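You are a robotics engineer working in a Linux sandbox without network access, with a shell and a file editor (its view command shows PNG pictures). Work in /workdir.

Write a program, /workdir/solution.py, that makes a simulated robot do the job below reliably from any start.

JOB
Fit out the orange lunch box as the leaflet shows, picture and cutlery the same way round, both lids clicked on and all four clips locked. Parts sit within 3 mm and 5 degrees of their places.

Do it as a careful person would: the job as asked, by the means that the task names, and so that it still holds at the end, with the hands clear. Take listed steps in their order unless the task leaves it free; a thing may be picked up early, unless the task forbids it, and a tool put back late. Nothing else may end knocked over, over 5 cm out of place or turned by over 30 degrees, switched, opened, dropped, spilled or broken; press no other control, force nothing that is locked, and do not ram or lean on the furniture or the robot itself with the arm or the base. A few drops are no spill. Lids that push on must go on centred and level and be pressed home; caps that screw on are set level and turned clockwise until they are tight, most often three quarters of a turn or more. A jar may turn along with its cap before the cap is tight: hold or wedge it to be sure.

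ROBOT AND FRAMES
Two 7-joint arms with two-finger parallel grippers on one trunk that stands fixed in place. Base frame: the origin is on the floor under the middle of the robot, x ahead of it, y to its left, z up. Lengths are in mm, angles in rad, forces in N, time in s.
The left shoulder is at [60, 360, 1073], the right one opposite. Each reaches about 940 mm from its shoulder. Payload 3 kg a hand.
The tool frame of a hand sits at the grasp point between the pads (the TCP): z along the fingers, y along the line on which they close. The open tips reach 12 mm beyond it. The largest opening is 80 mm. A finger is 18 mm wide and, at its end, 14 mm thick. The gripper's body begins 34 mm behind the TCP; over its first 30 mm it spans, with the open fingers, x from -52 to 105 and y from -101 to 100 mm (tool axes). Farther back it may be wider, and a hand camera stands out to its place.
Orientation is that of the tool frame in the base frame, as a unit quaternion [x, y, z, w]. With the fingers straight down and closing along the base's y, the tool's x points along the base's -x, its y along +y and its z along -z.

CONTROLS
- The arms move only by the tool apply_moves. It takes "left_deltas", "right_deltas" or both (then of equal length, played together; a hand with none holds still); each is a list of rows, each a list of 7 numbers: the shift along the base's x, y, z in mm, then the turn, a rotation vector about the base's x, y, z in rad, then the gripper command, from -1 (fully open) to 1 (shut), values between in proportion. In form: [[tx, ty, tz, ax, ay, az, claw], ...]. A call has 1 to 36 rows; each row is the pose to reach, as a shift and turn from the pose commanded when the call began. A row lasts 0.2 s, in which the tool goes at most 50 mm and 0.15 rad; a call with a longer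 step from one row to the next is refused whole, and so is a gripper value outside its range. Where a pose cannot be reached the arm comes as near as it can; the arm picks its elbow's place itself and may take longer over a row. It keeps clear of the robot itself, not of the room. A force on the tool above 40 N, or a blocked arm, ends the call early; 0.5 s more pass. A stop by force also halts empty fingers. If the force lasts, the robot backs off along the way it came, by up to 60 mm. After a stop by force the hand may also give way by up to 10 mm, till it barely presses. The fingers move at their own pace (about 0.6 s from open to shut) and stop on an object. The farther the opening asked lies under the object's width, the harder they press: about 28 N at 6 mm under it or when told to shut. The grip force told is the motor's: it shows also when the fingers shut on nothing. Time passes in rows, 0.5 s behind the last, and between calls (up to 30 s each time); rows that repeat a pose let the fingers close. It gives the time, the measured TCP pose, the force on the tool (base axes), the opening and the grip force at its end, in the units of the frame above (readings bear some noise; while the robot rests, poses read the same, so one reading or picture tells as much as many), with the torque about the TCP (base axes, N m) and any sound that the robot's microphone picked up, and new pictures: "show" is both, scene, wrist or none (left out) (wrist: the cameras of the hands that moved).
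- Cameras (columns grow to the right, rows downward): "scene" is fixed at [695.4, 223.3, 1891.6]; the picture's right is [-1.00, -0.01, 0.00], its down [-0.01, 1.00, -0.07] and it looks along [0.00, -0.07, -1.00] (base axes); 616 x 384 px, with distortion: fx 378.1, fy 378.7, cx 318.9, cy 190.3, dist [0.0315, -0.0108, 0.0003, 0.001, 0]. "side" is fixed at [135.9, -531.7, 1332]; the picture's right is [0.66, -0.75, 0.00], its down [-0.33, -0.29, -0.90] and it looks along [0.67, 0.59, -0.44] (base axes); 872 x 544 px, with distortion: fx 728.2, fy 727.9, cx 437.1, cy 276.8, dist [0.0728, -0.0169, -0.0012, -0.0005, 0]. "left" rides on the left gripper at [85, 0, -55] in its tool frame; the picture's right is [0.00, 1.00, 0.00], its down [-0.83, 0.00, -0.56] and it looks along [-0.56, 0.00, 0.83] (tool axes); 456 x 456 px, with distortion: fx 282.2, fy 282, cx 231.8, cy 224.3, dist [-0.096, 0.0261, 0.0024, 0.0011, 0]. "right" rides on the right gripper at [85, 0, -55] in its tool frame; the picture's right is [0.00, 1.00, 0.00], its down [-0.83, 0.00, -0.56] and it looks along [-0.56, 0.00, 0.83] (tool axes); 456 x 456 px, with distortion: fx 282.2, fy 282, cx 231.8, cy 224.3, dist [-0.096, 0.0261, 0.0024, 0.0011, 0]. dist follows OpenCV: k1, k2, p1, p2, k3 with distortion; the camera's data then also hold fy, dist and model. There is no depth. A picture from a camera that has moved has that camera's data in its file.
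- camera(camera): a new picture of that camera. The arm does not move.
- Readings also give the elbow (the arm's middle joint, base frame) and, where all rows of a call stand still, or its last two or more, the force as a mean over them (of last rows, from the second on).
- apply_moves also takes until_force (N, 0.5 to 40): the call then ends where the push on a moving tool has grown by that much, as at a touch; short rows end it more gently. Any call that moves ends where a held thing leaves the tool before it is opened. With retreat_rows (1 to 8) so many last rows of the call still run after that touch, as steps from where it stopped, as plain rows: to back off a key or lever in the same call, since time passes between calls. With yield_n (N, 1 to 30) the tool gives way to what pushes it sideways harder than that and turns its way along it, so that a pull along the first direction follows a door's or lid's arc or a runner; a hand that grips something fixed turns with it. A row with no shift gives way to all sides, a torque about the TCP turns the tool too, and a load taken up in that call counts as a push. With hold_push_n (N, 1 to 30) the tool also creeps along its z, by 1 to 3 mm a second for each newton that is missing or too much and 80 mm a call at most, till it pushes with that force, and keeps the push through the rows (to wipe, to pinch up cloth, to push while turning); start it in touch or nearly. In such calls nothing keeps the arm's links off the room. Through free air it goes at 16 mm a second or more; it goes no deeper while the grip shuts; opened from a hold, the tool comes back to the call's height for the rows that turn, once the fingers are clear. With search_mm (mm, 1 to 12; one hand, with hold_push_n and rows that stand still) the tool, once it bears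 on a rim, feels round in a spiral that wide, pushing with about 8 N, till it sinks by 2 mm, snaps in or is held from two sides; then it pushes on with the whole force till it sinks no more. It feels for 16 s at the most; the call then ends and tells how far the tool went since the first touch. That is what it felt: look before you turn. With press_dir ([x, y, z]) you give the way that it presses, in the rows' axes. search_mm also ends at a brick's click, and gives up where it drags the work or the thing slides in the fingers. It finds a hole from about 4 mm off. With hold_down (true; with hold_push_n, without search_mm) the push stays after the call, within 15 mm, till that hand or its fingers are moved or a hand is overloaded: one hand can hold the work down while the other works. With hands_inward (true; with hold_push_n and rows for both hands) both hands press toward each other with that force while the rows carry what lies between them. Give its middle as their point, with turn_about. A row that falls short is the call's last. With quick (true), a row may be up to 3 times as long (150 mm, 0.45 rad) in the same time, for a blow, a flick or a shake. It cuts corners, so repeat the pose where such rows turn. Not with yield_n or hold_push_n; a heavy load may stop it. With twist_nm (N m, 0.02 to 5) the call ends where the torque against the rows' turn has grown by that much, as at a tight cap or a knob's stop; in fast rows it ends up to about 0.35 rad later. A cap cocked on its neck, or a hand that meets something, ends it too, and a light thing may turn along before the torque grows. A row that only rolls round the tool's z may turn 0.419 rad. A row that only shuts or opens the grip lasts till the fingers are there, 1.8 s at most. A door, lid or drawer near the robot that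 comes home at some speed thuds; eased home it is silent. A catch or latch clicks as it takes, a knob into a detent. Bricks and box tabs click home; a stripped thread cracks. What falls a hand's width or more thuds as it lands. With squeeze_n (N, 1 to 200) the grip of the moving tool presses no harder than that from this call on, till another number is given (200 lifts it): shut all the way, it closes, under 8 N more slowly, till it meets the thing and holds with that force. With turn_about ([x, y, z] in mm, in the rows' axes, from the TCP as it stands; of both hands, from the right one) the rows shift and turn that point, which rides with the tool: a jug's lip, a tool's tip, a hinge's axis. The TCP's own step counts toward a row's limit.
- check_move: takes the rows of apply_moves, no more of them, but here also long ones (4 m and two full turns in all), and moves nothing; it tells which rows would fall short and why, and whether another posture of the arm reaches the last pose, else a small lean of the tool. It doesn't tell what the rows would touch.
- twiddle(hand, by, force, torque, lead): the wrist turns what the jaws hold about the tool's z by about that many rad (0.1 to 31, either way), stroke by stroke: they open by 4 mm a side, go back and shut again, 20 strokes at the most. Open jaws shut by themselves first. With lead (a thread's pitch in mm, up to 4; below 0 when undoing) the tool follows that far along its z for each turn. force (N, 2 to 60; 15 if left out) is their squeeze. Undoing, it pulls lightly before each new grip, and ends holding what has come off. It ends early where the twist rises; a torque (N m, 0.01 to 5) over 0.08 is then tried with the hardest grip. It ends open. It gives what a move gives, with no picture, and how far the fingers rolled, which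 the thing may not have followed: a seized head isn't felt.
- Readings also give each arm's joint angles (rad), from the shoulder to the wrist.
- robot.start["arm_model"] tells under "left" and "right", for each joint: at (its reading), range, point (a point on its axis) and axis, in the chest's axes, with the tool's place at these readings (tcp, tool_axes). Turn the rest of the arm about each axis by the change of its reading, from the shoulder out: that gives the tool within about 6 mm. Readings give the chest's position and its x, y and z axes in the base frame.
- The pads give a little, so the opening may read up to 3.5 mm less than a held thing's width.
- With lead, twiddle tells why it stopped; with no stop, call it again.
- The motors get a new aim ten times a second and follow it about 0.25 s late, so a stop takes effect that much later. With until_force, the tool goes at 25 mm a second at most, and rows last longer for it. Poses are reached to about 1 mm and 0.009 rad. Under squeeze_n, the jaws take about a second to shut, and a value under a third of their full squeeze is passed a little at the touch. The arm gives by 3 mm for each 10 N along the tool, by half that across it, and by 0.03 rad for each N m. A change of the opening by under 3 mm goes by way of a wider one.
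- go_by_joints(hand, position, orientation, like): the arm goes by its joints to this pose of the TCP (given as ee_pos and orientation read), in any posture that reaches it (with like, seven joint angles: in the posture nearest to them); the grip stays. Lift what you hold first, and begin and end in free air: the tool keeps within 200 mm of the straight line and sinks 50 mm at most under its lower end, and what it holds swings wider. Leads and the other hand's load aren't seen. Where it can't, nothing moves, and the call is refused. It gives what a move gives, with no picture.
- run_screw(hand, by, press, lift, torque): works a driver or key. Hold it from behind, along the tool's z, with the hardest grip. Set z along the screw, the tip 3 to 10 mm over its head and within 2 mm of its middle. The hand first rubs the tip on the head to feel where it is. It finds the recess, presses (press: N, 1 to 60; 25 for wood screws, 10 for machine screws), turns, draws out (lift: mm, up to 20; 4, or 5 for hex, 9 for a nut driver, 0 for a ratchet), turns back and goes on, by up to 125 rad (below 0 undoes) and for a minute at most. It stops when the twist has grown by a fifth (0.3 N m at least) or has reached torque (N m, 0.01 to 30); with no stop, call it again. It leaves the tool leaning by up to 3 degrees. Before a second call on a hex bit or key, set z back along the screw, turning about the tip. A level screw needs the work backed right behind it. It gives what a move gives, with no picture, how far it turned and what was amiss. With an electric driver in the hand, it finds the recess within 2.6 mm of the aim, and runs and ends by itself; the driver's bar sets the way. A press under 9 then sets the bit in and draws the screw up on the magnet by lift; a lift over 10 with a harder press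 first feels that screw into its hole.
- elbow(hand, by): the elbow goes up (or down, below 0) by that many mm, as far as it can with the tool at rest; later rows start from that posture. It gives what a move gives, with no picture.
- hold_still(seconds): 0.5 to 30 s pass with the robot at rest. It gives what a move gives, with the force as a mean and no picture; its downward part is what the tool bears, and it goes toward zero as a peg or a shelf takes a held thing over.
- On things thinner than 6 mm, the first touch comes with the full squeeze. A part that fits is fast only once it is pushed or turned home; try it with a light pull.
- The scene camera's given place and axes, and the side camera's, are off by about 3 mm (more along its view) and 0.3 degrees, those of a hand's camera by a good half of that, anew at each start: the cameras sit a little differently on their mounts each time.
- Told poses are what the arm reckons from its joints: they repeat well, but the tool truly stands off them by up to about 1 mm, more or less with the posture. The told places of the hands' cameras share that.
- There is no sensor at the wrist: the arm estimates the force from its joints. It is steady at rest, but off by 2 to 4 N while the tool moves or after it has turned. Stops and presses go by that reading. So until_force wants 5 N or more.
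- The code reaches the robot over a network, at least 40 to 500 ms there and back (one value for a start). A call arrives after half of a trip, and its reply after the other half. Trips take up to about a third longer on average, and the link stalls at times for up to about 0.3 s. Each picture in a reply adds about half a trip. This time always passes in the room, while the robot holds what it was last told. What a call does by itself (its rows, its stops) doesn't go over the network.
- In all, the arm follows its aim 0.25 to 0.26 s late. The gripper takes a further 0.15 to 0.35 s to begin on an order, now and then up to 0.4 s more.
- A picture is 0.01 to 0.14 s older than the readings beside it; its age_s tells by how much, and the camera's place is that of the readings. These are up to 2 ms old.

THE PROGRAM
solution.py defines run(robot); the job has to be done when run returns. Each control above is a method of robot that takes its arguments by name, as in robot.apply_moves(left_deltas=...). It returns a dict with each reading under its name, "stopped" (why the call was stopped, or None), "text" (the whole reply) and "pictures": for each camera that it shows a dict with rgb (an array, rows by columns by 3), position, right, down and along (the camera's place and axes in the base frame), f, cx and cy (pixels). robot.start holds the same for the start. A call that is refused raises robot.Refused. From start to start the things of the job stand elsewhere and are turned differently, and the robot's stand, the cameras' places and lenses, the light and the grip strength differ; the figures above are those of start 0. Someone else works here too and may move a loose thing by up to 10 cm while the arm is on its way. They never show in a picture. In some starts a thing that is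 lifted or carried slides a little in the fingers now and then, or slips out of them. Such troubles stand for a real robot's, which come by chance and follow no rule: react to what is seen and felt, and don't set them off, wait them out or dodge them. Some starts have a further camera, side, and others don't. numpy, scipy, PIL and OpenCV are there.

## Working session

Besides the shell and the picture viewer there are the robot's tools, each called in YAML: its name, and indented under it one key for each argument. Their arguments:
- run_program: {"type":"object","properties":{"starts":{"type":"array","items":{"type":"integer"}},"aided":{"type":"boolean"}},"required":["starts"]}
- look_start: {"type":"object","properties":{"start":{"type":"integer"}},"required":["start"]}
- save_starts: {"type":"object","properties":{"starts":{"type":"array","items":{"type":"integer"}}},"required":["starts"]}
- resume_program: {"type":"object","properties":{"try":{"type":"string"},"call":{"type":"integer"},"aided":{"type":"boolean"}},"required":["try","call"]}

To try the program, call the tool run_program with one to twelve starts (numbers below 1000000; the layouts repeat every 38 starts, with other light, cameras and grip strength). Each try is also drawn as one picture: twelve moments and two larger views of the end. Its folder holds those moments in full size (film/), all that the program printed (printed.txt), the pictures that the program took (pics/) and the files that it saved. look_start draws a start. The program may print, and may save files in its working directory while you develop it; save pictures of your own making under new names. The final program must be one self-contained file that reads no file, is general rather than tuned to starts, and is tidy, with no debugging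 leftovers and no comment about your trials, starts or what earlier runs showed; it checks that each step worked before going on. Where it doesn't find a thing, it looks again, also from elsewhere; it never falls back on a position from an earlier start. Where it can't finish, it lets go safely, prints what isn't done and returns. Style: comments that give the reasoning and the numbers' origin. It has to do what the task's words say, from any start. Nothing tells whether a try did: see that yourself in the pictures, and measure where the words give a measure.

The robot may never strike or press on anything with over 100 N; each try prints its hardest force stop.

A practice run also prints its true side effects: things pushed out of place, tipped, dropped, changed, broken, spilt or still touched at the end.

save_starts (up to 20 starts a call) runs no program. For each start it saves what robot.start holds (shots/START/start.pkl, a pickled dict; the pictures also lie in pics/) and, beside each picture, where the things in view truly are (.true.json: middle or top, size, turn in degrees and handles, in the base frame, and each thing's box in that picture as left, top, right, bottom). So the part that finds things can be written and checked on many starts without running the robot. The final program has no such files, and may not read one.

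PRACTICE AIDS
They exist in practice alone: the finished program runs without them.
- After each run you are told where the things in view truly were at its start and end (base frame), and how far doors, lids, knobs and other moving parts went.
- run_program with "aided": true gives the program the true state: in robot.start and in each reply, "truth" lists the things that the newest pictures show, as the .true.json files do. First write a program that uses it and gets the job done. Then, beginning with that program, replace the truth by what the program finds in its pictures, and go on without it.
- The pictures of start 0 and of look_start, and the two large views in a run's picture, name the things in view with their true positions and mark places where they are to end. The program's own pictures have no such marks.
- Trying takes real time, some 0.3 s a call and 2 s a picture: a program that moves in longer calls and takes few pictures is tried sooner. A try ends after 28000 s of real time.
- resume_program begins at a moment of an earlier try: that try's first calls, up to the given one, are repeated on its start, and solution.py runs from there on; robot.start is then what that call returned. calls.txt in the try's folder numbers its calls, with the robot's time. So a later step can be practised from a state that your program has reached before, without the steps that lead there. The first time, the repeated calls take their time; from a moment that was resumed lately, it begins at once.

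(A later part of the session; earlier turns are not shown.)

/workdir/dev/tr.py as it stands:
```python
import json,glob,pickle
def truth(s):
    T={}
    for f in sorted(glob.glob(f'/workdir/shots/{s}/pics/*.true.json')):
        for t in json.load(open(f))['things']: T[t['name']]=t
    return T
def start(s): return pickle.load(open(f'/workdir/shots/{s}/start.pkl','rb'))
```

```bash
cd /workdir/dev; ./lg 032_start49 | sed -n '/STEP tub/,$p' | cut -c1-220 | head -170
```

```text
STEP tub
PLAN tub right [0 0 28.4 0 -20 0.] 50 [-88. -150 0 0 0 90.]
 68.3 l [-405.2 315.3 233.] e11 yaw 0.1 [-0.2 -0.2] err [-0.2 -0.4 -0.3] F -0.7 -1.4 -0.5 w 80.0 0.1
 69.3 l [-405. 315.2 233.] e10 yaw 0.1 [-0.1 -0.1] err [0.1 -0.4 -0.2] F -0.6 -0.5 -0.9 w 80.0 0.0 left hand out of reach, approached as far as the arm can: row 1
 72.7 r [8.8 -235.3 103.9] e-8 yaw 0.1 [-0.1 -19.7] err [0.4 -0.3 0.3] F -2.0 -1.6 -0.5 w 65.0 0.0
 LOOK 5 | div 786 117 794 y0 t0 | tub 821 -100 785 y0 t0 | spoon 747 -150 784 y0 t0 | fork 705 -150 783 y0 t0 | tlid 876 -215 774 y238 t15 | lid 775 385 799 y0 t0 | box 785 135 794 y0 t0
 measure tub free 0.93 flat 0.90 seen 1.00 [36.8 -235.9 0 0 0 0.3] free-flat [-0.8 -0.1 -0.9 -0.2 2.2 0.2]
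 75.0 r [28.3 -235.6 51.3] e-7 yaw 0.5 [0.3 -20.2] err [-0.3 0.3 0.3] F -1.0 0.4 -1.0 w 65.0 0.0
 77.9 r [36.4 -236.1 28.5] e-7 yaw 0.5 [0.3 -20.2] err [-0.4 -0.2 0.1] F -0.7 0.5 1.0 w 65.0 0.1
 79.6 r [36.6 -236.2 30.3] e-6 yaw 0.5 [0.1 -20.3] err [-0.1 -0.2 1.9] F -0.8 -0.5 2.4 w 2.4 34.6
 81.3 r [36.2 -235.4 28.8] e-6 yaw 0.5 [0.2 -20.1] err [-0.5 0.6 0.4] F 0.2 -0.3 0.7 w 65.1 0.1
TROUBLE the grip on the tub reads 2.4 mm instead of 50
 83.2 r [36.2 -235.4 109.6] e-8 yaw 0.5 [0.1 -20.] err [-0.5 0.6 -0.4] F -0.2 -0.4 -0.6 w 65.1 0.2
STEP tub
PLAN tub right [0 0 28.6 0 -30 0.] 50 [-88. -150 0 0 0 90.]
 85.9 r [-2.5 -235.9 98.] e9 yaw 0.2 [0.4 -30.3] err [0.7 0.2 0.1] F 0.1 -0.1 1.3 w 65.1 0.1
 LOOK 6 | div 786 117 794 y0 t0 | tub 811 -127 785 y-1 t0 | spoon 747 -150 784 y0 t0 | fork 705 -150 783 y0 t0 | tlid 876 -215 774 y238 t15 | lid 775 385 799 y0 t0 | box 785 135 794 y0 t0
 measure tub free 0.36 flat 0.83 seen 1.00 [27.1 -261.4 0 0 0 -1.2] free-flat [4.7 2.9 -5.3 -4.6 -1.9 -9.4]
PLAN tub right [0 0 28.2 0 -10 0.] 50 [-88. -150 0 0 0 90.]
 89.1 r [13.7 -261. 107.2] e-12 yaw -1.3 [-0.1 -10.] err [0.4 0.1 0.2] F 0.0 0.4 0.2 w 65.1 0.0
 LOOK 7 | div 786 117 794 y0 t0 | tub 811 -127 785 y-1 t0 | spoon 747 -150 784 y0 t0 | fork 705 -150 783 y0 t0 | tlid 876 -215 774 y238 t15 | lid 775 385 799 y0 t0 | box 785 135 794 y0 t0
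 measure tub free 0.92 flat 0.89 seen 1.00 [26.4 -262. 0 0 0 -0.8] free-flat [-0.5 0.3 -1.4 0.7 2.4 0.1]
 90.8 r [22. -261.6 52.2] e-12 yaw -0.8 [-0.1 -10.1] err [-0.2 0.3 0.4] F 1.1 -0.2 0.6 w 65.1 0.0
 93.8 r [25.7 -262. 28.3] e-11 yaw -0.8 [-0.1 -10.1] err [-0.7 0 0.1] F -0.7 -0.3 0.2 w 65.1 0.1
 95.6 r [25.7 -261.9 28.6] e-11 yaw -0.8 [-0.1 -10.1] err [-0.6 0.1 0.4] F -1.3 -0.6 -0.5 w 49.9 34.9
 96.9 r [26.1 -262. 48.2] e-11 yaw -0.8 [-0.1 -10.1] err [-0.2 0 -0.] F -0.3 0.7 -2.8 w 49.9 34.7
 98.2 r [16.2 -262.5 102.3] e-11 yaw -0.8 [-0.1 -10.] err [-0.3 -0.6 -0.9] F -0.6 -1.0 -0.8 w 49.9 34.9
 101.8 r [-87.5 -151.7 98.5] e-70 yaw 89.5 [10.3 -0.3] err [0.5 -1. -0.1] F 1.6 1.3 4.3 w 49.9 35.1
 LOOK 8 | div 786 117 794 y0 t0 | tub 697 -17 855 y89 t1 | spoon 747 -150 784 y0 t0 | fork 705 -150 783 y0 t0 | tlid 876 -215 774 y238 t15 | lid 775 385 799 y0 t0 | box 785 135 794 y0 t0
 in hand tub 0.91 slid 0.94 [0.1 -0.1 1.8 0.8 0.2 0.8] [0.9 -0.1 0.6 0.6 1.4 -0.]
 103.5 r [-88.5 -150.6 42.6] e-72 yaw 91.1 [10.1 0.5] err [-0.4 0.2 0.2] F 1.1 1.5 5.8 w 49.9 34.7
 107.1 r [-87.6 -150.5 28.5] e-72 yaw 91.1 [10.1 0.8] err [0.4 0.4 3.1] F 0.5 -0.7 -0.7 w 49.9 34.4 TOUCH12
 108.4 r [-87.7 -150.5 28.5] e-72 yaw 91.1 [10.2 0.7] err [-0.1 0 0.] F 0.3 -0.5 -0.7 w 58.9 0.0
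 110.0 r [-87.4 -158.2 71.8] e-72 yaw 91.1 [10.1 0.8] err [-0.4 0.2 -1.] F 0.0 -0.2 -2.6 w 58.9 0.0
PLAN tub left [0 0 31. 0 0 180.] 18.2 None
 113.5 r [-405.2 -584.9 233.8] e47 yaw -0.2 [0.3 -0.5] err [0 -0.6 0.5] F -1.7 -0.4 -7.1 w 58.9 0.1
 114.5 r [-405.2 -584.8 233.9] e47 yaw -0.1 [0.1 -0.2] err [0 -0.2 0.3] F -1.4 -0.7 -6.8 w 58.9 0.0 right hand out of reach, approached as far as the arm can: row 1
 117.9 l [-87.9 -149.5 108.7] e34 yaw -89.9 [0.2 0.2] err [-0.3 0.1 -0.4] F -3.3 -3.5 4.2 w 7.2 0.1
 LOOK 9 | div 786 117 794 y0 t0 | tub 697 -16 785 y91 t0 | spoon 747 -150 784 y0 t0 | fork 705 -150 783 y0 t0 | tlid 876 -215 774 y238 t15 | lid 775 385 799 y0 t0 | box 785 135 794 y0 t0
 measure tub free 0.90 flat 0.89 seen 1.00 [-87.3 -150.6 0 0 0 90.9] free-flat [0 0.1 0.2 0.2 0 0.]
 119.4 l [-86.6 -151.3 55.8] e35 yaw -89.2 [-0.4 -0.2] err [0.7 -0.8 0.8] F -3.2 -4.4 3.4 w 7.2 0.0
 122.4 l [-88.1 -150.8 30.6] e34 yaw -88.8 [0 -0.] err [-0.8 -0.3 -0.4] F 0.1 0.4 -0.7 w 7.2 0.0
 128.1 l [-88.1 -150.8 30.7] e34 yaw -88.8 [0 -0.] err [-0.5 -0.2 -0.2] F 0.4 0.2 -0.2 w 18.6 0.0
 129.4 l [-87.4 -150.7 50.9] e35 yaw -88.8 [0 -0.] err [0.2 -0.1 0.] F -0.3 0.1 0.3 w 18.6 0.1
 130.9 l [-87. -150.3 105.9] e34 yaw -88.8 [-0.2 -0.] err [0.5 0.3 0.] F 0.1 0.1 -0.7 w 18.6 0.1
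 134.2 l [1. -53.3 103.8] e-1 yaw 0.3 [-0.3 -0.] err [0.2 0.5 0.1] F 1.6 3.5 -3.5 w 18.6 0.1
 LOOK 10 | div 786 117 794 y0 t0 | tub 786 81 858 y180 t0 | spoon 747 -150 784 y0 t0 | fork 705 -150 783 y0 t0 | tlid 876 -216 774 y238 t15 | lid 775 385 799 y0 t0 | box 785 135 794 y0 t0
 in hand tub 0.96 slid 0.98 [-0.4 -0.2 0.9 -0.5 0.3 0.7] [-0.6 -0.3 0.9 -0.5 0.5 1.]
 confirm orange box 0.99 seen 0.73 [-0.3 0.3 -0.1 0 0 -0.1]
 135.8 l [-0.2 -52.9 86.9] e-1 yaw 1.1 [-0.7 -0.4] err [-0.3 0.3 0.3] F 1.2 3.9 -4.4 w 18.6 0.2
 141.8 l [0.3 -53.2 33.9] e-1 yaw 1.1 [-0.6 -0.2] err [0.2 0 3.3] F 0.3 -0.8 1.6 w 18.6 0.0 TOUCH26
PUT tub short -0.7 [0.2 0.] []
 143.0 l [0.2 -53.1 35.] e-1 yaw 1.1 [-0.7 -0.4] err [0.1 0.1 0.3] F 0.0 0.1 0.5 w 18.6 0.1
 144.3 l [-0.3 -53. 34.8] e-1 yaw 1.1 [-0.7 -0.4] err [-0.5 0.1 -0.2] F -0.8 0.5 0.5 w 9.1 0.0
 145.9 l [-0.8 -52.5 80.1] e-1 yaw 1.1 [-0.7 -0.4] err [-0.7 0.1 0.1] F 0.9 0.2 -1.0 w 9.1 0.0
 147.7 l [-0.5 0.4 159.3] e-2 yaw 0.2 [0.2 -0.3] err [-0.4 -0.2 -0.7] F 0.5 -0.2 0.3 w 79.8 0.0
 LOOK 11 | div 786 117 794 y0 t0 | tub 784 81 788 y181 t0 | spoon 747 -150 784 y0 t0 | fork 705 -150 783 y0 t0 | tlid 876 -216 774 y238 t15 | lid 775 385 799 y0 t0 | box 785 135 794 y0 t0
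 measure orange box free 0.99 flat 0.99 seen 1.00 [-0.1 0.2 0 0 0 0.5] free-flat [0.1 0 -0.8 0.1 -0.1 0.]
 measure tub free 1.00 flat 1.00 seen 1.00 [-0.6 -53.7 3. 0 0 -179.4] free-flat [-0.2 0.2 -0.4 0.4 0.2 0.1]
INSPECT tub 1.0 mm 0.1 deg [-1. 0.1 0 0 0 -179.9]
 measure divider free 0.99 flat 0.99 seen 1.00 [0.4 -17.7 3. 0 0 0.3] free-flat [-0.6 0.1 1.1 0 -0.7 0.1]
INSPECT divider 0.4 mm 0.2 deg [0.4 0 0 0 0 -0.2]
STEP tub lid
PLAN tub lid right [0 9. 16. -39. 39. 83.7] 75 [-88. -165. 0 0 0 60.]
 152.0 l [-405.5 315.7 233.1] e47 yaw -0.3 [0.2 -0.2] err [-0.5 0 -0.2] F 0.0 -0.5 0.8 w 79.8 0.0
 153.0 l [-405.5 315.7 233.2] e46 yaw -0.3 [0.3 -0.1] err [-0.4 0 -0.1] F 0.0 -0.9 -0.1 w 79.8 0.1 left hand out of reach, approached as far as the arm can: row 1
 158.2 r [28.2 -326.1 85.1] e-66 yaw 146.1 [-23.2 -27.9] err [-0.8 -0.6 0.3] F -0.8 -0.1 0.1 w 79.8 0.1
 159.2 r [49.5 -312.9 78.2] e-60 yaw 152.7 [-24. -29.2] err [0.7 0.8 0.1] F -0.3 -0.1 -0.3 w 79.8 0.2
 LOOK 12 | div 786 117 794 y0 t0 | tub 784 81 788 y181 t0 | spoon 747 -150 784 y0 t0 | fork 705 -150 783 y0 t0 | tlid 876 -216 774 y238 t15 | lid 775 385 799 y0 t0 | box 785 135 794 y0 t0
 measure tub lid free 0.99 flat 0.73 seen 1.00 [90.3 -352.2 -9. 0 0 61.4] free-flat [2. 1.5 6. 14.2 7. -1.9]
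 160.9 r [75.5 -336.2 33.9] e-52 yaw 152.6 [-23.3 -28.] err [-0.3 0.1 0.] F -0.2 0.7 0.5 w 79.8 0.0
 164.0 r [86.6 -344.9 14.7] e-46 yaw 152.6 [-23.3 -28.1] err [-0.2 0.4 0.1] F -0.5 -0.4 0.8 w 79.8 0.1
 165.8 r [87.5 -345.4 14.6] e-45 yaw 152.6 [-23.3 -28.1] err [0.8 -0.2 -0.] F -0.8 -0.6 0.1 w 75.4 34.7
 167.2 r [87.5 -345.2 33.9] e-47 yaw 152.7 [-23.2 -28.2] err [0.8 0 -0.7] F -0.2 -0.3 -0.8 w 75.4 34.6
 168.5 r [55.1 -320.1 88.9] e-63 yaw 152.6 [-23.3 -28.1] err [-0.4 -0.7 -0.6] F -0.2 -0.2 -1.9 w 75.4 34.7
 170.8 r [-94.5 -161.1 86.6] e-67 yaw 149.9 [-25.2 -43.5] err [0.8 -0.3 0.4] F -0.5 -0.7 -1.5 w 75.4 34.3
 LOOK 13 | div 786 117 794 y0 t0 | tub 784 81 788 y181 t0 | spoon 747 -150 784 y0 t0 | fork 705 -150 783 y0 t0 | tlid 698 -30 848 y239 t1 | lid 775 385 799 y0 t0 | box 785 135 794 y0 t0
 in hand tub lid 0.90 slid 0.92 [0.3 -0.2 -0.1 -0.5 0.3 0.2] [-0.1 -0.2 -0.4 -0.4 2.5 0.4]
 172.5 r [-95.6 -160.8 28.4] e-65 yaw 150.3 [-24.4 -43.6] err [-0.1 0.1 0.5] F -0.7 0.2 0.0 w 75.4 35.0
 175.7 r [-95.7 -161. 14.6] e-64 yaw 150.2 [-24.5 -43.4] err [-0.2 -0.1 3.7] F -0.5 0.1 1.7 w 75.4 34.8 TOUCH12
 177.1 r [-95.7 -161. 14.6] e-64 yaw 150.2 [-24.5 -43.4] err [0 0 0.] F -0.2 0.0 0.6 w 80.0 0.1
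 178.6 r [-125.4 -144. 43.1] e-68 yaw 150.4 [-24.3 -43.5] err [0.2 0.1 -0.5] F -0.2 -0.6 -1.7 w 80.0 0.0
PLAN tub lid left [0 0 20.5 0 0 -90.] 75 None
 183.9 r [-393.7 -565.2 225.6] e-1 yaw 6.4 [-0.9 -2.] err [-0.7 0 0.6] F -1.5 -0.7 -5.0 w 80.0 0.1
 184.8 r [-404.5 -583.5 233.7] e-5 yaw 0.3 [-0.1 -0.] err [0.7 0.8 0.4] F -0.9 -1.9 -8.1 w 80.0 0.1
 185.8 r [-404.5 -583.4 233.5] e-4 yaw 0.3 [-0.2 0.1] err [0.4 0.6 0.1] F -0.7 -2.2 -7.2 w 80.0 0.1 right hand out of reach, approached as far as the arm can: row 1
 190.1 l [-88. -165.2 99.3] e13 yaw -30.4 [0.1 -0.1] err [0.5 -0.1 0.1] F -0.6 -2.1 1.5 w 79.8 0.1
 LOOK 14 | div 786 117 794 y0 t0 | tub 784 81 788 y181 t0 | spoon 747 -150 784 y0 t0 | fork 705 -150 783 y0 t0 | tlid 697 -31 775 y240 t0 | lid 775 385 799 y0 t0 | box 785 135 794 y0 t0
 measure tub lid free 1.00 flat 1.00 seen 1.00 [-88.2 -165.4 0 0 0 59.7] free-flat [0 0.1 0.4 0.1 -0.1 0.]
 191.8 l [-88.4 -164.8 44.6] e13 yaw -30.4 [0.1 -0.1] err [-0.2 0.6 0.1] F -0.8 -1.7 1.9 w 79.8 0.0
 195.5 l [-88.9 -166. 20.2] e13 yaw -30.4 [0.1 -0.3] err [-0.7 -0.6 -0.3] F 0.2 0.1 0.3 w 79.8 0.0
 197.6 l [-88.9 -166. 20.3] e13 yaw -30.4 [0.1 -0.3] err [-0.5 -0.4 -0.1] F -0.5 0.0 0.1 w 74.9 35.0
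 198.9 l [-88.7 -166.1 40.1] e13 yaw -30.4 [0.1 -0.3] err [-0.3 -0.5 -0.3] F 1.4 0.6 -0.1 w 74.9 34.8
 200.2 l [-88.5 -165.8 95.5] e13 yaw -30.4 [0.1 -0.1] err [0.1 0 0.2] F 0.1 0.8 -0.8 w 74.9 34.8
 202.7 l [-0.8 -53.8 122.] e25 yaw -88.9 [0 -0.] err [-0.2 -0.4 -0.9] F 0.6 -2.7 2.4 w 74.9 35.5
 LOOK 15 | div 786 117 794 y0 t0 | tub 784 81 788 y181 t0 | spoon 747 -150 784 y0 t0 | fork 705 -150 783 y0 t0 | tlid 784 80 878 y181 t1 | lid 775 385 799 y0 t0 | box 785 135 794 y0 t0
 in hand tub lid 0.92 slid 0.93 [0.3 -0.7 -0.8 0.7 -1. 0.] [0.2 -0.7 -0.6 0.8 -1.3 0.1]
 confirm orange box 1.00 seen 0.42 [-0.2 -0.1 -0.3 0 0 -0.6]
 confirm tub 1.00 seen 0.61 [0.1 -0.1 0 0 0 0.2]
 204.5 l [-0.5 -54. 71.8] e25 yaw -89.8 [0.9 -0.9] err [0.3 -0.3 -0.3] F -1.1 -2.1 2.3 w 74.9 34.7
 208.0 l [0.4 -53.9 51.5] e25 yaw -89.7 [0.9 -0.9] err [1.2 -0.2 3.4] F -0.4 -0.6 3.7 w 74.9 35.1
PUT tub lid short -0.6 [1.2 -0.2] []
 209.3 l [-1.3 -54.2 54.3] e25 yaw -89.8 [0.9 -0.7] err [-1.7 -0.3 -3.7] F 1.0 0.1 0.3 w 74.9 34.8
 211.1 l [-1.2 -54.1 54.3] e25 yaw -89.7 [0.9 -0.7] err [0.1 0.1 0.] F 1.3 0.5 -0.4 w 77.4 0.0
 212.9 l [-0.8 -53.9 54.2] e25 yaw -89.8 [0.9 -0.7] err [0.5 0.3 -0.1] F -0.3 -0.8 -0.6 w 77.4 0.0
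 214.4 l [-1.1 -54.2 99.3] e26 yaw -89.8 [0.9 -0.7] err [0.8 0.7 0.] F 0.8 0.0 -1.1 w 75.8 1.7
 215.8 l [-1.9 -53.9 77.1] e26 yaw -89.8 [0.2 0.] err [-0.4 -0.2 0.5] F -0.7 -0.6 1.6 w 74.9 31.3
 216.8 l [-1.9 -53.9 77.] e26 yaw -89.8 [0.2 0.] err [-0.2 -0.1 0.1] F -0.9 -1.0 1.5 w 74.9 30.8
 220.9 l [-0.7 -54.1 53.9] e25 yaw -89.8 [0.2 -0.2] err [0.7 -0.5 3.3] F 0.8 2.5 2.8 w 74.9 31.1
PRESS tub lid short -2.7 []
 222.2 l [-2.4 -53.3 64.6] e26 yaw -89.8 [0.2 0.] err [-0.9 0.4 -4.] F 1.0 0.8 -1.9 w 74.9 31.7
 226.7 l [0.1 -54.3 54.4] e25 yaw -89.7 [0 -0.] err [0 0 6.7] F -3.0 -1.1 2.8 w 74.9 30.4 TOUCH17
PRESS tub lid short -2.2 []
 228.0 l [-2. -53.9 67.5] e26 yaw -90.2 [0 0.] err [-0.5 -0.2 -1.1] F -0.3 -1.6 0.5 w 74.9 31.6
 232.9 l [0.6 -54. 52.7] e25 yaw -90.0 [-0.1 -0.4] err [1.3 -0.7 9.1] F -5.2 2.5 13.1 w 74.9 31.1 heard: snap
PRESS tub lid short -3.9 ['snap']
 234.2 l [-2.9 -52.4 59.5] e26 yaw -89.6 [-0.1 0.4] err [-1.4 1.3 -9.1] F -0.1 0.9 -0.3 w 74.9 31.0
TROUBLE the left arm did not get there: out of reach
 235.7 l [-2.7 -52.1 110.5] e26 yaw -89.7 [-0.1 0.2] err [0.2 0.3 0.5] F 1.8 1.2 0.9 w 74.9 31.1
STEP tub lid
 236.8 l [0 -54.6 75.7] e25 yaw -89.7 [-0.1 0.2] err [0.3 -0.7 -0.2] F -1.0 1.9 0.8 w 74.9 32.0
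 237.7 l [0 -54.3 75.9] e25 yaw -89.7 [-0.1 0.2] err [0.1 0 0.1] F -0.8 1.3 -0.1 w 74.9 31.7
 241.8 l [-0.8 -54.1 53.4] e25 yaw -89.7 [-0.1 0.2] err [-0.5 -0.3 3.4] F -2.1 -1.5 1.2 w 74.9 31.7 TOUCH16
 243.3 l [-1.3 -54.4 53.2] e25 yaw -90.2 [0 0.] err [0.8 -0.6 0.8] F 1.4 0.0 2.4 w 74.9 31.0
 245.0 l [-1.8 -53.9 71.8] e26 yaw -90.1 [-0.1 0.2] err [-0.5 0.5 -1.4] F 0.5 0.1 0.5 w 74.9 31.2
 245.9 l [-1.8 -54. 75.9] e26 yaw -90.1 [-0.1 0.2] err [-0.3 -0.3 -0.7] F 1.1 -1.0 0.6 w 74.9 31.6
 246.8 l [-1.7 -54.1 75.8] e26 yaw -90.1 [-0.1 0.2] err [-0.1 -0.3 -0.6] F 0.8 -0.5 1.4 w 74.9 31.3
 250.9 l [-1.4 -53.6 53.] e25 yaw -89.6 [0 -0.] err [0.1 0 2.4] F -0.4 0.7 2.3 w 74.9 31.2
PRESS tub lid short -3.6 []
 252.3 l [-1.2 -53.4 67.6] e25 yaw -89.6 [-0.2 0.2] err [0.3 0.3 -1.] F 0.1 0.4 -1.1 w 74.9 32.1
 256.6 l [-1. -53.9 52.8] e25 yaw -90.2 [0.2 -0.5] err [0.6 -0.2 5.2] F -0.5 0.2 7.3 w 74.9 31.6
PRESS tub lid short -3.8 []
 257.9 l [-2.7 -53. 62.6] e25 yaw -89.5 [-0.2 0.4] err [-1.2 0.7 -6.] F 0.1 -0.9 -1.2 w 74.9 31.3
TROUBLE the left arm did not get there: out of reach
 259.4 l [-2.1 -53.4 110.1] e25 yaw -89.5 [-0.2 0.4] err [0.6 -0.4 0.1] F 0.0 0.2 -1.3 w 74.9 31.3
STEP tub lid
 260.5 l [-0.4 -54.1 76.3] e25 yaw -89.7 [0.2 0.] err [-0.1 -0.2 0.4] F 0.0 -1.1 -0.7 w 74.9 31.4
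 261.4 l [-0.3 -53.7 76.] e25 yaw -89.7 [0.2 0.] err [0 0.3 -0.1] F -0.1 -0.9 -1.3 w 74.9 31.8
 264.2 l [0.3 -53.8 61.4] e25 yaw -89.7 [-0.1 -0.2] err [0.5 0.1 11.4] F -0.5 -0.5 2.4 w 74.9 31.1 TOUCH10
 265.7 l [-0.1 -53.3 61.4] e25 yaw -89.8 [0 -0.5] err [0.9 0.3 1.] F 1.5 -1.1 2.7 w 74.9 31.2
 267.4 l [-1.7 -53.8 80.3] e25 yaw -89.8 [0 -0.] err [-1.6 -0.5 -1.1] F 0.4 0.1 -0.6 w 74.9 31.5
 268.3 l [-1.8 -53.9 75.2] e26 yaw -89.8 [0 -0.] err [-0.3 -0.2 -1.4] F 0.3 -1.1 0.7 w 74.9 31.4
 269.2 l [-1.8 -53.9 75.4] e26 yaw -89.8 [0 -0.] err [-0.2 -0.2 -0.7] F 0.4 -0.9 1.1 w 74.9 31.7
 274.0 l [-2.1 -54.1 53.2] e25 yaw -89.8 [0 -0.2] err [-0.6 -0.5 2.6] F 0.1 0.4 0.1 w 74.9 31.1 TOUCH18
PRESS tub lid short -3.4 []
 275.3 l [-1.5 -52.9 68.] e25 yaw -89.8 [-0.2 0.4] err [0 0.8 -0.6] F 0.6 1.9 -1.5 w 74.9 31.0
 279.4 l [-0.9 -54.8 52.9] e25 yaw -90.2 [0.4 -0.2] err [0.6 -0.2 5.3] F -6.0 1.3 10.8 w 74.9 30.8
PRESS tub lid short -3.7 []
 280.7 l [-1.7 -54.2 63.7] e24 yaw -89.8 [0.2 0.2] err [-0.2 -0.5 -4.9] F -0.7 -0.7 -0.7 w 74.9 31.3
 285.6 l [-0.8 -52.9 52.5] e26 yaw -89.7 [-0.2 -0.4] err [0.2 -0.8 8.8] F -3.8 0.8 14.5 w 74.9 31.3
PRESS tub lid short -4.1 []
 286.9 l [-2.2 -52.8 59.6] e25 yaw -89.8 [0 0.3] err [-0.7 0.9 -9.] F 0.9 -0.1 1.2 w 74.9 31.6
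TROUBLE the left arm did not get there: out of reach
 288.4 l [-2.5 -52.4 109.9] e25 yaw -89.8 [0 0.3] err [-0.3 0.4 -0.1] F 1.1 -0.1 -0.8 w 74.9 31.3
STEP tub lid
 289.5 l [0.2 -53.9 76.1] e24 yaw -89.8 [0 0.3] err [0.5 0 0.2] F -0.1 0.0 0.5 w 74.9 31.2
 290.4 l [0.2 -53.8 76.3] e24 yaw -89.8 [0 0.3] err [0.2 0.1 0.3] F -1.1 0.3 0.7 w 74.9 31.5
 293.2 l [0.9 -54.4 61.2] e25 yaw -89.7 [0 -0.6] err [1.2 -0.5 11.2] F 0.8 1.4 2.2 w 74.9 31.5 TOUCH10
 294.7 l [-0.2 -54.3 61.7] e26 yaw -89.8 [-0.1 -0.2] err [0.2 -0.1 1.5] F 1.8 -1.9 3.8 w 74.9 31.8
 296.4 l [-2. -53.6 80.1] e25 yaw -89.8 [0 0.3] err [-1.8 0.7 -1.6] F 1.5 -0.1 0.3 w 74.9 31.3
 297.3 l [-1.9 -53.8 75.5] e25 yaw -89.8 [0 0.3] err [-0.4 -0.1 -1.1] F 2.1 0.9 -0.4 w 74.9 31.3
 298.2 l [-1.9 -53.7 75.6] e26 yaw -89.8 [0 0.3] err [-0.3 0 -0.6] F 2.2 0.7 -0.1 w 74.9 31.4
 302.9 l [-1.6 -53.1 53.] e24 yaw -90.2 [0.2 -0.] err [-0.1 0.5 2.4] F -1.9 0.8 -0.1 w 74.9 31.4 TOUCH18
PRESS tub lid short -3.6 []
 304.2 l [-1.6 -53.7 67.9] e25 yaw -89.7 [0.2 0.] err [-0.1 0 -0.7] F -1.1 -1.7 0.5 w 74.9 31.6
 308.9 l [-1.3 -54.1 52.7] e25 yaw -90.0 [-0.2 -0.3] err [0.1 -0.5 5.1] F -1.5 2.2 1.8 w 74.9 31.9 TOUCH18
PRESS tub lid short -3.9 []
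 310.2 l [-1.8 -53.7 68.7] e26 yaw -90.1 [-0.4 0.2] err [-0.3 0 0.1] F 0.2 1.5 -2.0 w 74.9 31.6
 315.3 l [-0.1 -53.5 52.6] e25 yaw -89.4 [0 -0.5] err [1. 0.1 9.] F -6.4 1.3 14.1 w 74.9 31.4
PRESS tub lid short -4.0 []
```

```bash
cd /workdir/dev; ./lg 032_start46 | sed -n '/STEP tub lid/,/STEP fork/p' | cut -c1-250 | head -50; for s in 44 48 50; do echo == $s; ./lg 032_start$s | sed -n '/STEP fork/,/INSPECT fork/p' | cut -c1-220 | head -28; done
```

```text
STEP tub lid
PLAN tub lid right [0 0 20.5 0 0 -90.] 75 None
 104.9 l [-254.4 265.2 233.3] e13 yaw -0.2 [-0.3 -0.5] err [0.2 -0.1 -0.4] F 1.0 -0.1 -1.2 w 80.0 0.0
 106.0 l [-254.1 265.2 233.6] e12 yaw -0.1 [0 -0.3] err [0.4 -0.1 0.1] F 1.2 -0.6 -0.6 w 80.0 0.1 left hand out of reach, approached as far as the arm can: row 1
 112.0 r [-60.4 -200.4 104.] e-95 yaw 68.8 [-0.1 -0.1] err [0.2 -0.5 -0.4] F 1.2 -0.8 0.3 w 79.8 0.0
 114.4 r [125.9 -375.8 91.9] e-82 yaw 75.9 [-0.2 0.] err [-0.2 0 0.4] F -0.1 0.8 0.1 w 79.8 0.0
 LOOK 8 | div 636 167 794 y0 t0 | tub 634 130 788 y181 t0 | spoon 597 -100 784 y0 t0 | fork 555 -100 783 y0 t0 | tlid 761 -191 766 y-14 t0 | lid 625 435 799 y0 t0
 measure tub lid free 0.98 flat 0.97 seen 1.00 [126.5 -374.5 -9. 0 0 166.1] free-flat [0 -0.1 0.4 -0.6 0.2 -0.1]
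 116.5 r [124.5 -372.4 35.7] e-83 yaw 76.1 [-0.1 0.3] err [-0.9 2.5 0.2] F -0.1 -0.8 -1.1 w 79.8 0.0 the right forearm leant on something, up to 25 N stopped in row 2 (right hand): the arm was blocked; the commanded pose is now the measured one
TROUBLE the right arm did not get there: stopped in row 2 (right hand): the arm was blocked; the commanded pose is now the measured one
 118.2 r [124.3 -372.8 109.5] e-81 yaw 76.1 [-0.1 0.2] err [-0.2 -0.4 -0.5] F -1.6 -0.6 -1.2 w 79.8 0.0
STEP tub lid
PLAN tub lid right [0 0 20.5 0 0 -90.] 75 None
 119.2 r [126. -375.2 92.] e-81 yaw 76.1 [-0.1 0.3] err [0.6 -0.3 0.5] F -0.2 1.1 0.8 w 79.8 0.0
 LOOK 9 | div 636 167 794 y0 t0 | tub 634 130 788 y181 t0 | spoon 597 -100 784 y0 t0 | fork 555 -100 783 y0 t0 | tlid 761 -191 766 y-14 t0 | lid 625 435 799 y0 t0
 measure tub lid free 0.98 flat 0.97 seen 1.00 [126.9 -374.1 -9. 0 0 166.1] free-flat [0 -0.1 0.5 -0.7 0.2 -0.1]
 120.8 r [125.7 -374.9 35.9] e-81 yaw 76.0 [-0.2 -0.1] err [-0.1 -0.4 0.4] F -1.1 2.0 0.1 w 79.8 0.1
 123.8 r [125.8 -374.1 12.7] e-80 yaw 76.1 [-0.2 0.] err [0 0.4 1.2] F 0.5 -2.2 2.8 w 79.8 0.1
 125.6 r [125.5 -373.6 12.4] e-80 yaw 76.1 [0 0.2] err [-0.3 0.8 0.6] F 2.0 -2.6 0.6 w 74.8 37.8 the right forearm leant on something, up to 9 N
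 127.0 r [126.2 -375.1 30.8] e-80 yaw 75.9 [0 0.3] err [0.4 -0.7 -1.] F 1.1 -1.5 -1.3 w 74.8 38.6 the right forearm leant on something, up to 18 N
 128.3 r [125.3 -374.8 86.2] e-83 yaw 75.9 [0.1 0.1] err [-0.6 -0.3 -0.4] F -0.1 -0.7 -1.3 w 74.8 37.9
 131.6 r [-1.3 -53.8 123.3] e-75 yaw 90.2 [-0.2 -0.3] err [-0.6 0.5 -0.7] F 1.9 -0.8 -0.8 w 74.8 38.0
 LOOK 10 | div 635 167 794 y0 t0 | tub 634 130 788 y181 t0 | spoon 597 -100 784 y0 t0 | fork 555 -100 783 y0 t0 | tlid 635 130 877 y0 t0 | lid 625 435 799 y0 t0 | box 635 185 794 y0 t0
 in hand tub lid 0.90 slid 0.90 [-0.2 0.2 -1.1 0.1 -0.3 -0.1] [-0.4 0.3 -0.9 0.2 -0.6 -0.1]
 confirm orange box 0.88 seen 0.66 [-0.8 0.3 0.3 0 0 -0.2]
 confirm tub 0.99 seen 0.61 [0.2 -0.9 0.4 0 0 0.1]
 133.5 r [-1.6 -53.2 73.3] e-74 yaw 90.1 [-0.1 0.2] err [0.1 0.1 0.4] F 0.2 -0.4 0.4 w 74.8 38.4
 137.3 r [-1. -53. 53.3] e-73 yaw 90.2 [-0.1 0.1] err [0.7 0.4 4.4] F 1.4 0.2 -1.2 w 74.8 38.4 TOUCH15
PUT tub lid short 0.4 [0.7 0.3] []
 138.4 r [-1.2 -52.8 57.7] e-74 yaw 90.2 [-0.1 0.2] err [-0.2 0.2 -0.3] F 0.1 1.5 -0.7 w 74.8 37.9
 139.8 r [-1.2 -52.8 57.6] e-74 yaw 90.2 [-0.1 0.1] err [0 0 -0.1] F 0.2 0.4 -1.6 w 77.8 0.1
 142.3 r [-1.5 -53. 57.6] e-74 yaw 90.2 [-0.1 0.1] err [-0.3 -0.2 -0.1] F 0.3 0.3 -1.7 w 75.0 0.1
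 143.8 r [-1.6 -53.4 102.] e-73 yaw 90.2 [-0.1 0.2] err [-0.6 -0.7 -0.7] F -0.6 0.3 -1.1 w 75.0 0.0
 145.4 r [-2.1 -53.9 77.2] e-73 yaw 90.6 [-0.2 -0.2] err [-0.2 0 0.6] F -0.2 -1.5 -0.5 w 0.0 29.3
 149.2 r [-1.7 -53.5 57.4] e-72 yaw 90.6 [-0.2 -0.1] err [0.2 0.5 6.8] F 0.6 1.8 1.3 w 0.0 29.4 heard: snap TOUCH15
PRESS tub lid short 0.8 ['snap']
 150.3 r [-2.4 -54.4 68.] e-74 yaw 90.2 [0.2 -0.2] err [-0.5 -0.5 -0.6] F 1.3 2.2 -1.2 w 0.0 30.0
 154.1 r [-254.9 -634.6 233.7] e60 yaw 0.1 [0.3 -0.3] err [-0.3 0.1 0.] F -1.0 3.3 -0.9 w 0.0 29.3
 155.6 r [-254.8 -634.5 233.9] e47 yaw 0.1 [0 -0.1] err [-0.1 0.1 0.2] F 0.4 1.3 1.1 w 0.0 29.2 right hand out of reach, approached as far as the arm can: row 1
 158.1 l [-0.8 0.2 160.4] e20 yaw -0.1 [0.3 0.3] err [-0.4 0.1 0.4] F 0.5 -1.3 -2.3 w 80.0 0.0
 LOOK 11 | div 635 166 794 y0 t0 | tub 633 130 788 y181 t0 | spoon 597 -100 784 y0 t0 | fork 555 -100 783 y0 t0 | tlid 634 130 807 y0 t0 | lid 625 435 799 y0 t0 | box 635 184 794 y0 t0
 measure orange box free 0.98 flat 0.98 seen 1.00 [-0.3 -0.7 0 0 0 -0.3] free-flat [0 0 0 -0.1 -0.1 -0.]
 measure tub lid free 0.96 flat 0.95 seen 1.00 [-1.5 -54.9 32.6 0 0 -179.6] free-flat [0.3 -0.3 0.8 -0.7 -0.1 -0.1]
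INSPECT tub lid 0.9 mm 0.7 deg [-0.9 -0.2 0 0 0 -179.3]
 measure divider free 0.94 flat 0.94 seen 1.00 [0.5 -18.6 3. 0 0 -0.2] free-flat [-3.2 0.5 5. -0.1 -2.4 0.3]
INSPECT divider 0.9 mm 0.2 deg [0.9 0.1 0 0 0 0.2]
STEP fork
== 44
STEP fork
PLAN fork left [0 16. 10 0 0 -90.] 8.8 None
 185.3 l [-79. -268.6 102.3] e35 yaw -90.2 [0 -0.2] err [1. 0.4 0.3] F 0.7 -0.6 0.5 w 17.9 0.0
 LOOK 13 | div 686 116 794 y0 t0 | tub 686 80 788 y0 t0 | spoon 647 -150 784 y0 t0 | fork 605 -150 783 y0 t0 | tlid 686 80 806 y180 t0 | lid 675 385 799 y0 t0 | box 685 134 794 y0 t0
 measure fork free 0.87 flat 0.89 seen 1.00 [-80.1 -285.5 12. 0 0 -0.] free-flat [0 0.6 1. 0.9 0 0.]
 186.6 l [-79.8 -270 46.5] e36 yaw -90.2 [0.2 -0.] err [0.2 -0.4 0.5] F -0.2 -0.6 0.2 w 17.9 0.1
 189.6 l [-81. -269.5 22.1] e36 yaw -90.0 [0.2 0.] err [-1. 0.1 0.1] F 0.1 -1.2 1.4 w 17.9 0.1
 190.8 l [-81. -269.5 22.1] e36 yaw -90.0 [0 -0.] err [-0.8 0.1 0.1] F 0.1 -0.6 1.3 w 9.3 23.8
 192.1 l [-80.6 -269.7 42.1] e36 yaw -90.0 [0.2 0.] err [-0.4 -0.1 0.1] F 0.2 -0.9 -0.4 w 9.3 24.2
 193.3 l [-80.4 -269.4 96.6] e35 yaw -90.2 [0.2 -0.] err [-0.1 0.2 -0.4] F 0.2 -0.8 -1.0 w 9.3 24.5
 196.2 l [-20.5 50.9 99.6] e33 yaw -90.2 [0 -0.2] err [-0.2 -0.1 -0.5] F -0.2 0.1 -0.4 w 9.3 23.9
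 LOOK 14 | div 686 116 794 y0 t0 | tub 686 80 788 y0 t0 | spoon 647 -150 784 y0 t0 | fork 664 171 861 y0 t0 | tlid 686 80 806 y180 t0 | lid 675 385 799 y0 t0 | box 685 134 794 y0 t0
 in hand fork 0.86 slid 0.95 [0.5 -0.1 1.3 0.1 -0.4 0.1] [3.3 0 -1.4 0.5 1.6 0.1]
 confirm orange box 0.93 seen 0.90 [0 0.8 -0.7 0 0 -0.]
 197.7 l [-20.3 48.6 43.1] e33 yaw -90.0 [-1.6 -0.5] err [-0.1 0.1 0.3] F -0.9 0.7 1.5 w 9.3 24.2
 199.9 l [-19.8 48.6 30.4] e34 yaw -90.0 [-1.5 -0.4] err [0.4 0.1 5.6] F -0.3 0.9 2.1 w 9.3 23.6 TOUCH8
PUT fork short 1.6 [0.4 0.1] []
 201.0 l [-20.5 48.5 31.2] e34 yaw -90.5 [-1.5 -0.4] err [-0.3 0 0.] F 0.3 0.4 -1.0 w 9.3 24.2
 202.3 l [-20.5 48.7 31.1] e34 yaw -90.5 [-1.5 -0.4] err [0 0.2 -0.1] F 0.7 0.1 -0.3 w 12.2 0.1
 203.8 l [-20.6 49.7 76.2] e32 yaw -90.5 [-1.6 -0.5] err [0.2 0 0.] F 0.9 0.1 -1.0 w 12.2 0.0
 207.0 l [-0.7 0.1 160.2] e-4 yaw 0.2 [-0.1 -0.2] err [-0.2 0.5 0.2] F -0.1 1.3 -0.1 w 79.7 0.0
 LOOK 15 | div 685 117 794 y0 t0 | tub 685 80 788 y1 t0 | spoon 647 -150 784 y0 t0 | fork 663 168 791 y0 t0 | tlid 685 80 806 y181 t0 | lid 675 385 799 y0 t0 | box 684 134 794 y0 t0
 measure orange box free 0.99 flat 0.98 seen 1.00 [-1.6 -0.1 0 0 0 0.4] free-flat [-0.2 0 -0.5 -0.1 0.3 -0.]
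 measure fork free 0.98 flat 0.98 seen 1.00 [-21.5 34. 20 0 0 -0.1] free-flat [0.3 0.2 -0.9 0.1 0 0.]
INSPECT fork 1.8 mm 0.5 deg [0.2 -1.8 0 0 0 -0.5]
== 48
STEP fork
PLAN fork left [0 16. 10 0 0 -90.] 8.8 None
 175.5 l [-80.3 -269.1 102.6] e37 yaw -90.3 [0 -0.3] err [0 -0.2 0.6] F -1.8 1.5 0.9 w 17.6 0.0
 LOOK 13 | div 685 117 794 y0 t0 | tub 685 81 788 y0 t0 | spoon 647 -150 784 y0 t0 | fork 605 -150 783 y0 t0 | tlid 685 81 807 y181 t0 | lid 675 385 799 y0 t0 | box 685 135 794 y0 t0
 measure fork free 0.93 flat 0.91 seen 1.00 [-78.5 -285.9 12. 0 0 -0.] free-flat [0 1.7 3.4 1.6 0 0.]
 176.9 l [-79. -270.6 45.7] e37 yaw -90.2 [0.1 -0.1] err [-0.2 -0.8 -0.3] F 1.2 0.9 0.0 w 17.6 0.2
 179.8 l [-79.2 -269.8 22.2] e37 yaw -90.1 [0.1 -0.2] err [-0.4 0 0.2] F -1.9 -2.1 -1.1 w 17.6 0.0
 181.0 l [-79.3 -269.8 22.2] e37 yaw -90.2 [0.1 -0.2] err [-0.4 0 0.2] F -1.9 -1.8 -0.7 w 9.2 33.8
 182.2 l [-79.1 -269.8 42.1] e37 yaw -90.2 [0.1 -0.1] err [-0.2 0 0.1] F -1.5 -2.3 -1.5 w 9.2 34.0
 183.4 l [-78.7 -269.7 97.5] e37 yaw -90.2 [0 -0.2] err [0.3 0.2 0.5] F -1.1 -1.2 0.2 w 9.2 33.7
 186.2 l [-19.8 51.1 100.1] e33 yaw -89.8 [0.1 0.2] err [-0.3 -0.6 -0.1] F -2.4 -1.4 -0.5 w 9.2 33.4
 LOOK 14 | div 685 117 794 y0 t0 | tub 685 81 788 y0 t0 | spoon 647 -150 784 y0 t0 | fork 664 172 861 y0 t0 | tlid 685 81 807 y181 t0 | lid 675 385 799 y0 t0 | box 685 135 794 y0 t0
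 in hand fork 0.86 slid 0.95 [0.4 -0.1 1.1 0 -0.3 -0.1] [3.3 -0.1 -1.6 0.2 1.7 -0.]
 confirm orange box 0.95 seen 0.90 [0.5 0.7 -0.6 0 0 -0.]
 187.8 l [-19.2 48.8 42.6] e39 yaw -89.8 [-1.6 -0.2] err [-0.3 -0.3 -0.1] F -2.2 -1.2 0.9 w 9.2 34.0
 190.5 l [-18.2 49.5 30.6] e39 yaw -89.8 [-1.6 -0.2] err [0.7 0.4 5.9] F -0.6 -1.4 -0.4 w 9.2 34.5 TOUCH11
PUT fork short 1.9 [0.7 0.4] []
 191.6 l [-19.4 49.1 31.6] e39 yaw -90.5 [-2. 0.1] err [-0.5 0 0.2] F 1.5 -1.8 -1.7 w 9.2 33.8
 192.6 l [-18.8 48.6 31.6] e40 yaw -89.8 [-1.6 -0.2] err [0.1 -0.5 0.2] F -0.2 -1.7 -0.2 w 9.2 33.6
 193.6 l [-18.7 48.5 30.8] e39 yaw -89.8 [-1.6 -0.2] err [0.2 -0.6 -0.6] F -0.6 -0.3 -0.3 w 9.2 34.3
 194.6 l [-18.8 48.7 31.6] e39 yaw -89.8 [-1.6 -0.2] err [0.1 -0.4 0.2] F 0.2 0.5 -1.1 w 9.2 34.2
 195.9 l [-19.1 49.4 31.] e39 yaw -90.0 [-1.9 -0.4] err [-0.2 0.4 -0.5] F -0.8 0.0 -1.2 w 12.1 0.1
 197.4 l [-19. 50.8 75.8] e37 yaw -89.8 [-1.9 -0.4] err [0 0.5 -0.6] F -0.6 -0.7 -2.5 w 12.1 0.1
 200.6 l [0.9 0 160.4] e0 yaw -0.0 [0.1 -0.2] err [-0.1 -0.4 0.4] F 1.6 3.7 0.0 w 79.9 0.1
 LOOK 15 | div 685 117 794 y0 t0 | tub 685 81 788 y0 t0 | spoon 647 -150 784 y0 t0 | fork 665 169 791 y0 t0 | tlid 685 81 807 y181 t0 | lid 675 385 799 y0 t0 | box 685 135 794 y0 t0
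 measure orange box free 0.98 flat 0.98 seen 1.00 [0.3 -0.5 0 0 0 0.2] free-flat [0 0 0.1 0 0 -0.]
 measure fork free 0.97 flat 0.98 seen 1.00 [-19.2 33.3 20 0 0 0.4] free-flat [-0.3 -0.2 0.9 -0.3 -0.2 -0.1]
INSPECT fork 2.2 mm 0.1 deg [0.7 -2.1 0 0 0 0.1]
== 50
STEP fork
PLAN fork left [0 16. 10 0 0 -90.] 8.8 None
 233.7 l [-79.6 -268.4 102.4] e14 yaw -89.8 [0.2 -0.3] err [0 0.8 0.4] F -1.1 1.0 0.1 w 18.0 0.1
 LOOK 16 | div 735 164 794 y0 t0 | tub 733 127 788 y180 t0 | spoon 697 -100 784 y0 t0 | fork 655 -100 783 y0 t0 | tlid 733 127 807 y180 t0 | lid 725 435 799 y0 t0 | box 734 182 794 y0 t0
 measure fork free 0.88 flat 0.89 seen 1.00 [-80.4 -285.1 12. 0 0 -0.] free-flat [0 1.5 3.1 1.3 0 -0.]
 235.7 l [-80.2 -269.5 46.6] e15 yaw -89.7 [0.2 -0.4] err [-0.2 -0.2 0.6] F -0.2 -0.1 -0.2 w 18.0 0.1
 239.0 l [-79.5 -269.4 21.9] e16 yaw -90.0 [0 -0.2] err [0.5 -0.1 -0.1] F -0.9 -0.7 0.6 w 18.0 0.1
 240.6 l [-79.5 -269.4 22.] e16 yaw -90.0 [0 -0.2] err [0.4 -0.1 0.] F -0.8 -0.3 0.7 w 9.2 25.9
 242.0 l [-79.5 -269.2 41.4] e16 yaw -90.0 [0 -0.] err [0.4 0.1 -0.6] F 0.5 0.3 0.5 w 9.2 26.2
 243.5 l [-79.7 -269.1 97.2] e16 yaw -90.0 [0 -0.2] err [0.1 0.2 0.3] F 0.4 0.1 -0.5 w 9.2 26.2
 246.6 l [-21.9 48.6 99.4] e10 yaw -89.7 [-0.1 -0.1] err [-0.5 -0.1 -0.6] F 0.7 -1.0 -0.6 w 9.2 26.6
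 LOOK 17 | div 735 164 794 y0 t0 | tub 733 127 788 y180 t0 | spoon 697 -100 784 y0 t0 | fork 713 218 861 y0 t0 | tlid 733 127 807 y180 t0 | lid 725 435 799 y0 t0 | box 734 182 794 y0 t0
 in hand fork 0.87 slid 0.95 [0.4 0.1 1. 0 -0.3 -0.] [3.3 0.1 -1.7 0.2 1.6 -0.1]
 confirm orange box 0.97 seen 0.91 [0.2 0.5 -0.6 -0.1 0 -0.1]
 248.9 l [-21.8 46. 42.8] e13 yaw -90.2 [-1.6 -0.3] err [-0.5 0 0.4] F 0.9 -0.6 0.3 w 9.2 26.2
 251.5 l [-20.9 46.7 30.4] e12 yaw -90.2 [-1.6 -0.3] err [0.3 0.7 6.] F -2.1 0.6 1.5 w 9.2 25.9 TOUCH9
PUT fork short 2.0 [0.4 0.7] []
 252.8 l [-21.6 46. 31.7] e13 yaw -89.7 [-1.9 0.1] err [-0.3 0 0.5] F -1.0 -0.1 0.9 w 9.2 26.3
 254.5 l [-21.6 46. 31.7] e13 yaw -89.7 [-1.9 -0.] err [0 0 0.] F -0.9 -0.4 0.5 w 12.2 0.0
 256.2 l [-21.2 47. 76.] e13 yaw -89.7 [-1.9 -0.] err [0.3 -0.5 -0.7] F -1.2 0.2 -1.1 w 12.2 0.0
 259.9 l [-0.9 -3.1 160.2] e-21 yaw 0.2 [0 0.1] err [0.1 -0.6 0.2] F -4.1 -0.4 -1.6 w 79.9 0.0
 LOOK 18 | div 734 164 794 y0 t0 | tub 733 127 788 y180 t0 | spoon 697 -100 784 y0 t0 | fork 713 215 791 y0 t0 | tlid 733 127 807 y180 t0 | lid 725 435 799 y0 t0 | box 734 182 794 y0 t0
 measure orange box free 0.94 flat 0.94 seen 1.00 [-1.1 -3.4 0 0 0 0.3] free-flat [0.1 0 -0.1 -0.2 -0.1 -0.1]
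 measure fork free 0.98 flat 0.98 seen 1.00 [-21.6 29.9 20 0 0 0.6] free-flat [-0.4 -0.3 1.4 -1.2 0 -0.4]
INSPECT fork 2.7 mm 0.2 deg [-0.3 -2.6 0 0 0 0.2]
STEP fork
PLAN fork left [0 16. 10 0 0 -90.] 8.8 None
 264.5 l [-21.3 45.8 110.2] e8 yaw -89.5 [0.4 0.1] err [0.5 0 0.2] F 0.0 0.2 0.0 w 18.0 0.0
```

```bash
cd /workdir/dev; grep -n -E "11[2-8]\.[0-9]" ../runs/032_start46/calls.txt | cut -c1-200; grep -l "leant" ../runs/*/log.txt; grep -h -o "the [a-z ]* leant on.*N" ../runs/*/log.txt | sort | uniq -c; cat exp.py; cat kin.py
```

```text
55:55 112.0 s apply_moves
56:56 114.4 s apply_moves
57:57 114.7 s camera
58:58 116.5 s apply_moves
59:59 118.2 s apply_moves
../runs/032_start46/log.txt
      1 the right forearm leant on something, up to 18 N
      1 the right forearm leant on something, up to 25 N
      1 the right forearm leant on something, up to 9 N
def run(robot):
    j=resumed(robot,7,''); a=j.arm; a.opening=0; ORIGIN[:]=(685,135,769); B=pose(685,135,769)
    a.feel(raised(a.aim,-37),force=15)
    lip=-70.3
    for yaw,op,z in [(90,0,49),(90,0,49),(30,0,49),(30,0,49),(15,0,49),(15,0,49),(15,0,44),(0,20,49),(0,0,49),(0,0,49)]:
        bulk=9*np.cos(np.radians(yaw))+(14+op/2)*np.sin(np.radians(yaw)); y=-(9*np.sin(np.radians(yaw))-14*np.cos(np.radians(yaw)))*(0<yaw<90)*-1
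        a.opening=op; a.move(B@hand(lip-25,y,z,yaw=yaw),B@hand(lip-bulk-3,y,z,yaw=yaw)); j.heard.clear()
        lip+=1.5
        a.feel(B@hand(lip-bulk,y,z,yaw=yaw),force=15); h=list(j.heard); f=a.reply['left_ft_force']
        a.move(B@hand(lip-25,y,z,yaw=yaw)); print(yaw,op,z,h,j.heard[len(h):],f)
import numpy as np
from scipy.spatial.transform import Rotation as Rot
from tr import start
from lib0 import ori,frame
def rod(a,t):
    K=np.array([[0,-a[2],a[1]],[a[2],0,-a[0]],[-a[1],a[0],0]]); return np.eye(3)+np.sin(t)*K+(1-np.cos(t))*K@K
class Kin:
    def __init__(s,d,h):
        m=d['arm_model'][h]; s.at=np.array(m['at']); s.lim=np.array(m['range']); s.P=np.array(m['point'])+d['chest position']
        s.A=np.array(m['axis']); s.A/=np.linalg.norm(s.A,axis=1)[:,None]; s.tcp=np.array(m['tcp'])+d['chest position']; s.T=np.array(m['tool_axes']).T
    def fk(s,q):
        R=np.eye(3);t=np.zeros(3);P=[];A=[]
        for i in range(7):
            P.append(R@s.P[i]+t);A.append(R@s.A[i])
            r=rod(s.A[i],q[i]-s.at[i]); t=t+R@(s.P[i]-r@s.P[i]); R=R@r
        return R@s.tcp+t,R@s.T,np.array(P),np.array(A)
    def ik(s,p,R,q,margin=0.05,n=60,centre=0.0):
        q=np.array(q,float); Rm=R.as_matrix(); mid=s.lim.mean(1); half=(s.lim[:,1]-s.lim[:,0])/2
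        for it in range(n):
            x,T,P,A=s.fk(q)
            e=np.r_[(p-x)/300,Rot.from_matrix(Rm@T.T).as_rotvec()]
            if np.linalg.norm(e)<1e-3 and (not centre or it>n-15): return q
            J=np.r_[np.cross(A,x-P).T/300,A.T]
            Ji=J.T@np.linalg.inv(J@J.T+0.002*np.eye(6)); dq=Ji@e
            if centre and it<=n-15: dq-=centre*(np.eye(7)-Ji@J)@(((q-mid)/half)**7)
            dq*=min(1,0.4/np.abs(dq).max())
            q=np.clip(q+dq,s.lim[:,0]+margin,s.lim[:,1]-margin)
        return None
    def all(s,p,R,n=25):
        rng=np.random.default_rng(0); out=[]
        for i in range(n):
            q=s.ik(np.array(p,float),R,s.at if i==0 else rng.uniform(s.lim[:,0],s.lim[:,1]),centre=0.3)
            if q is not None and not any(np.abs(q-o).max()<0.4 for o in out): out.append(q)
        return sorted(out,key=lambda q:-s.marg(q))
    def marg(s,q): return min((q-s.lim[:,0]).min(),(s.lim[:,1]-q).min())
d=start(10); L=Kin(d,'left'); Rr=Kin(d,'right')
np.set_printoptions(precision=2,suppress=True,linewidth=200)
```

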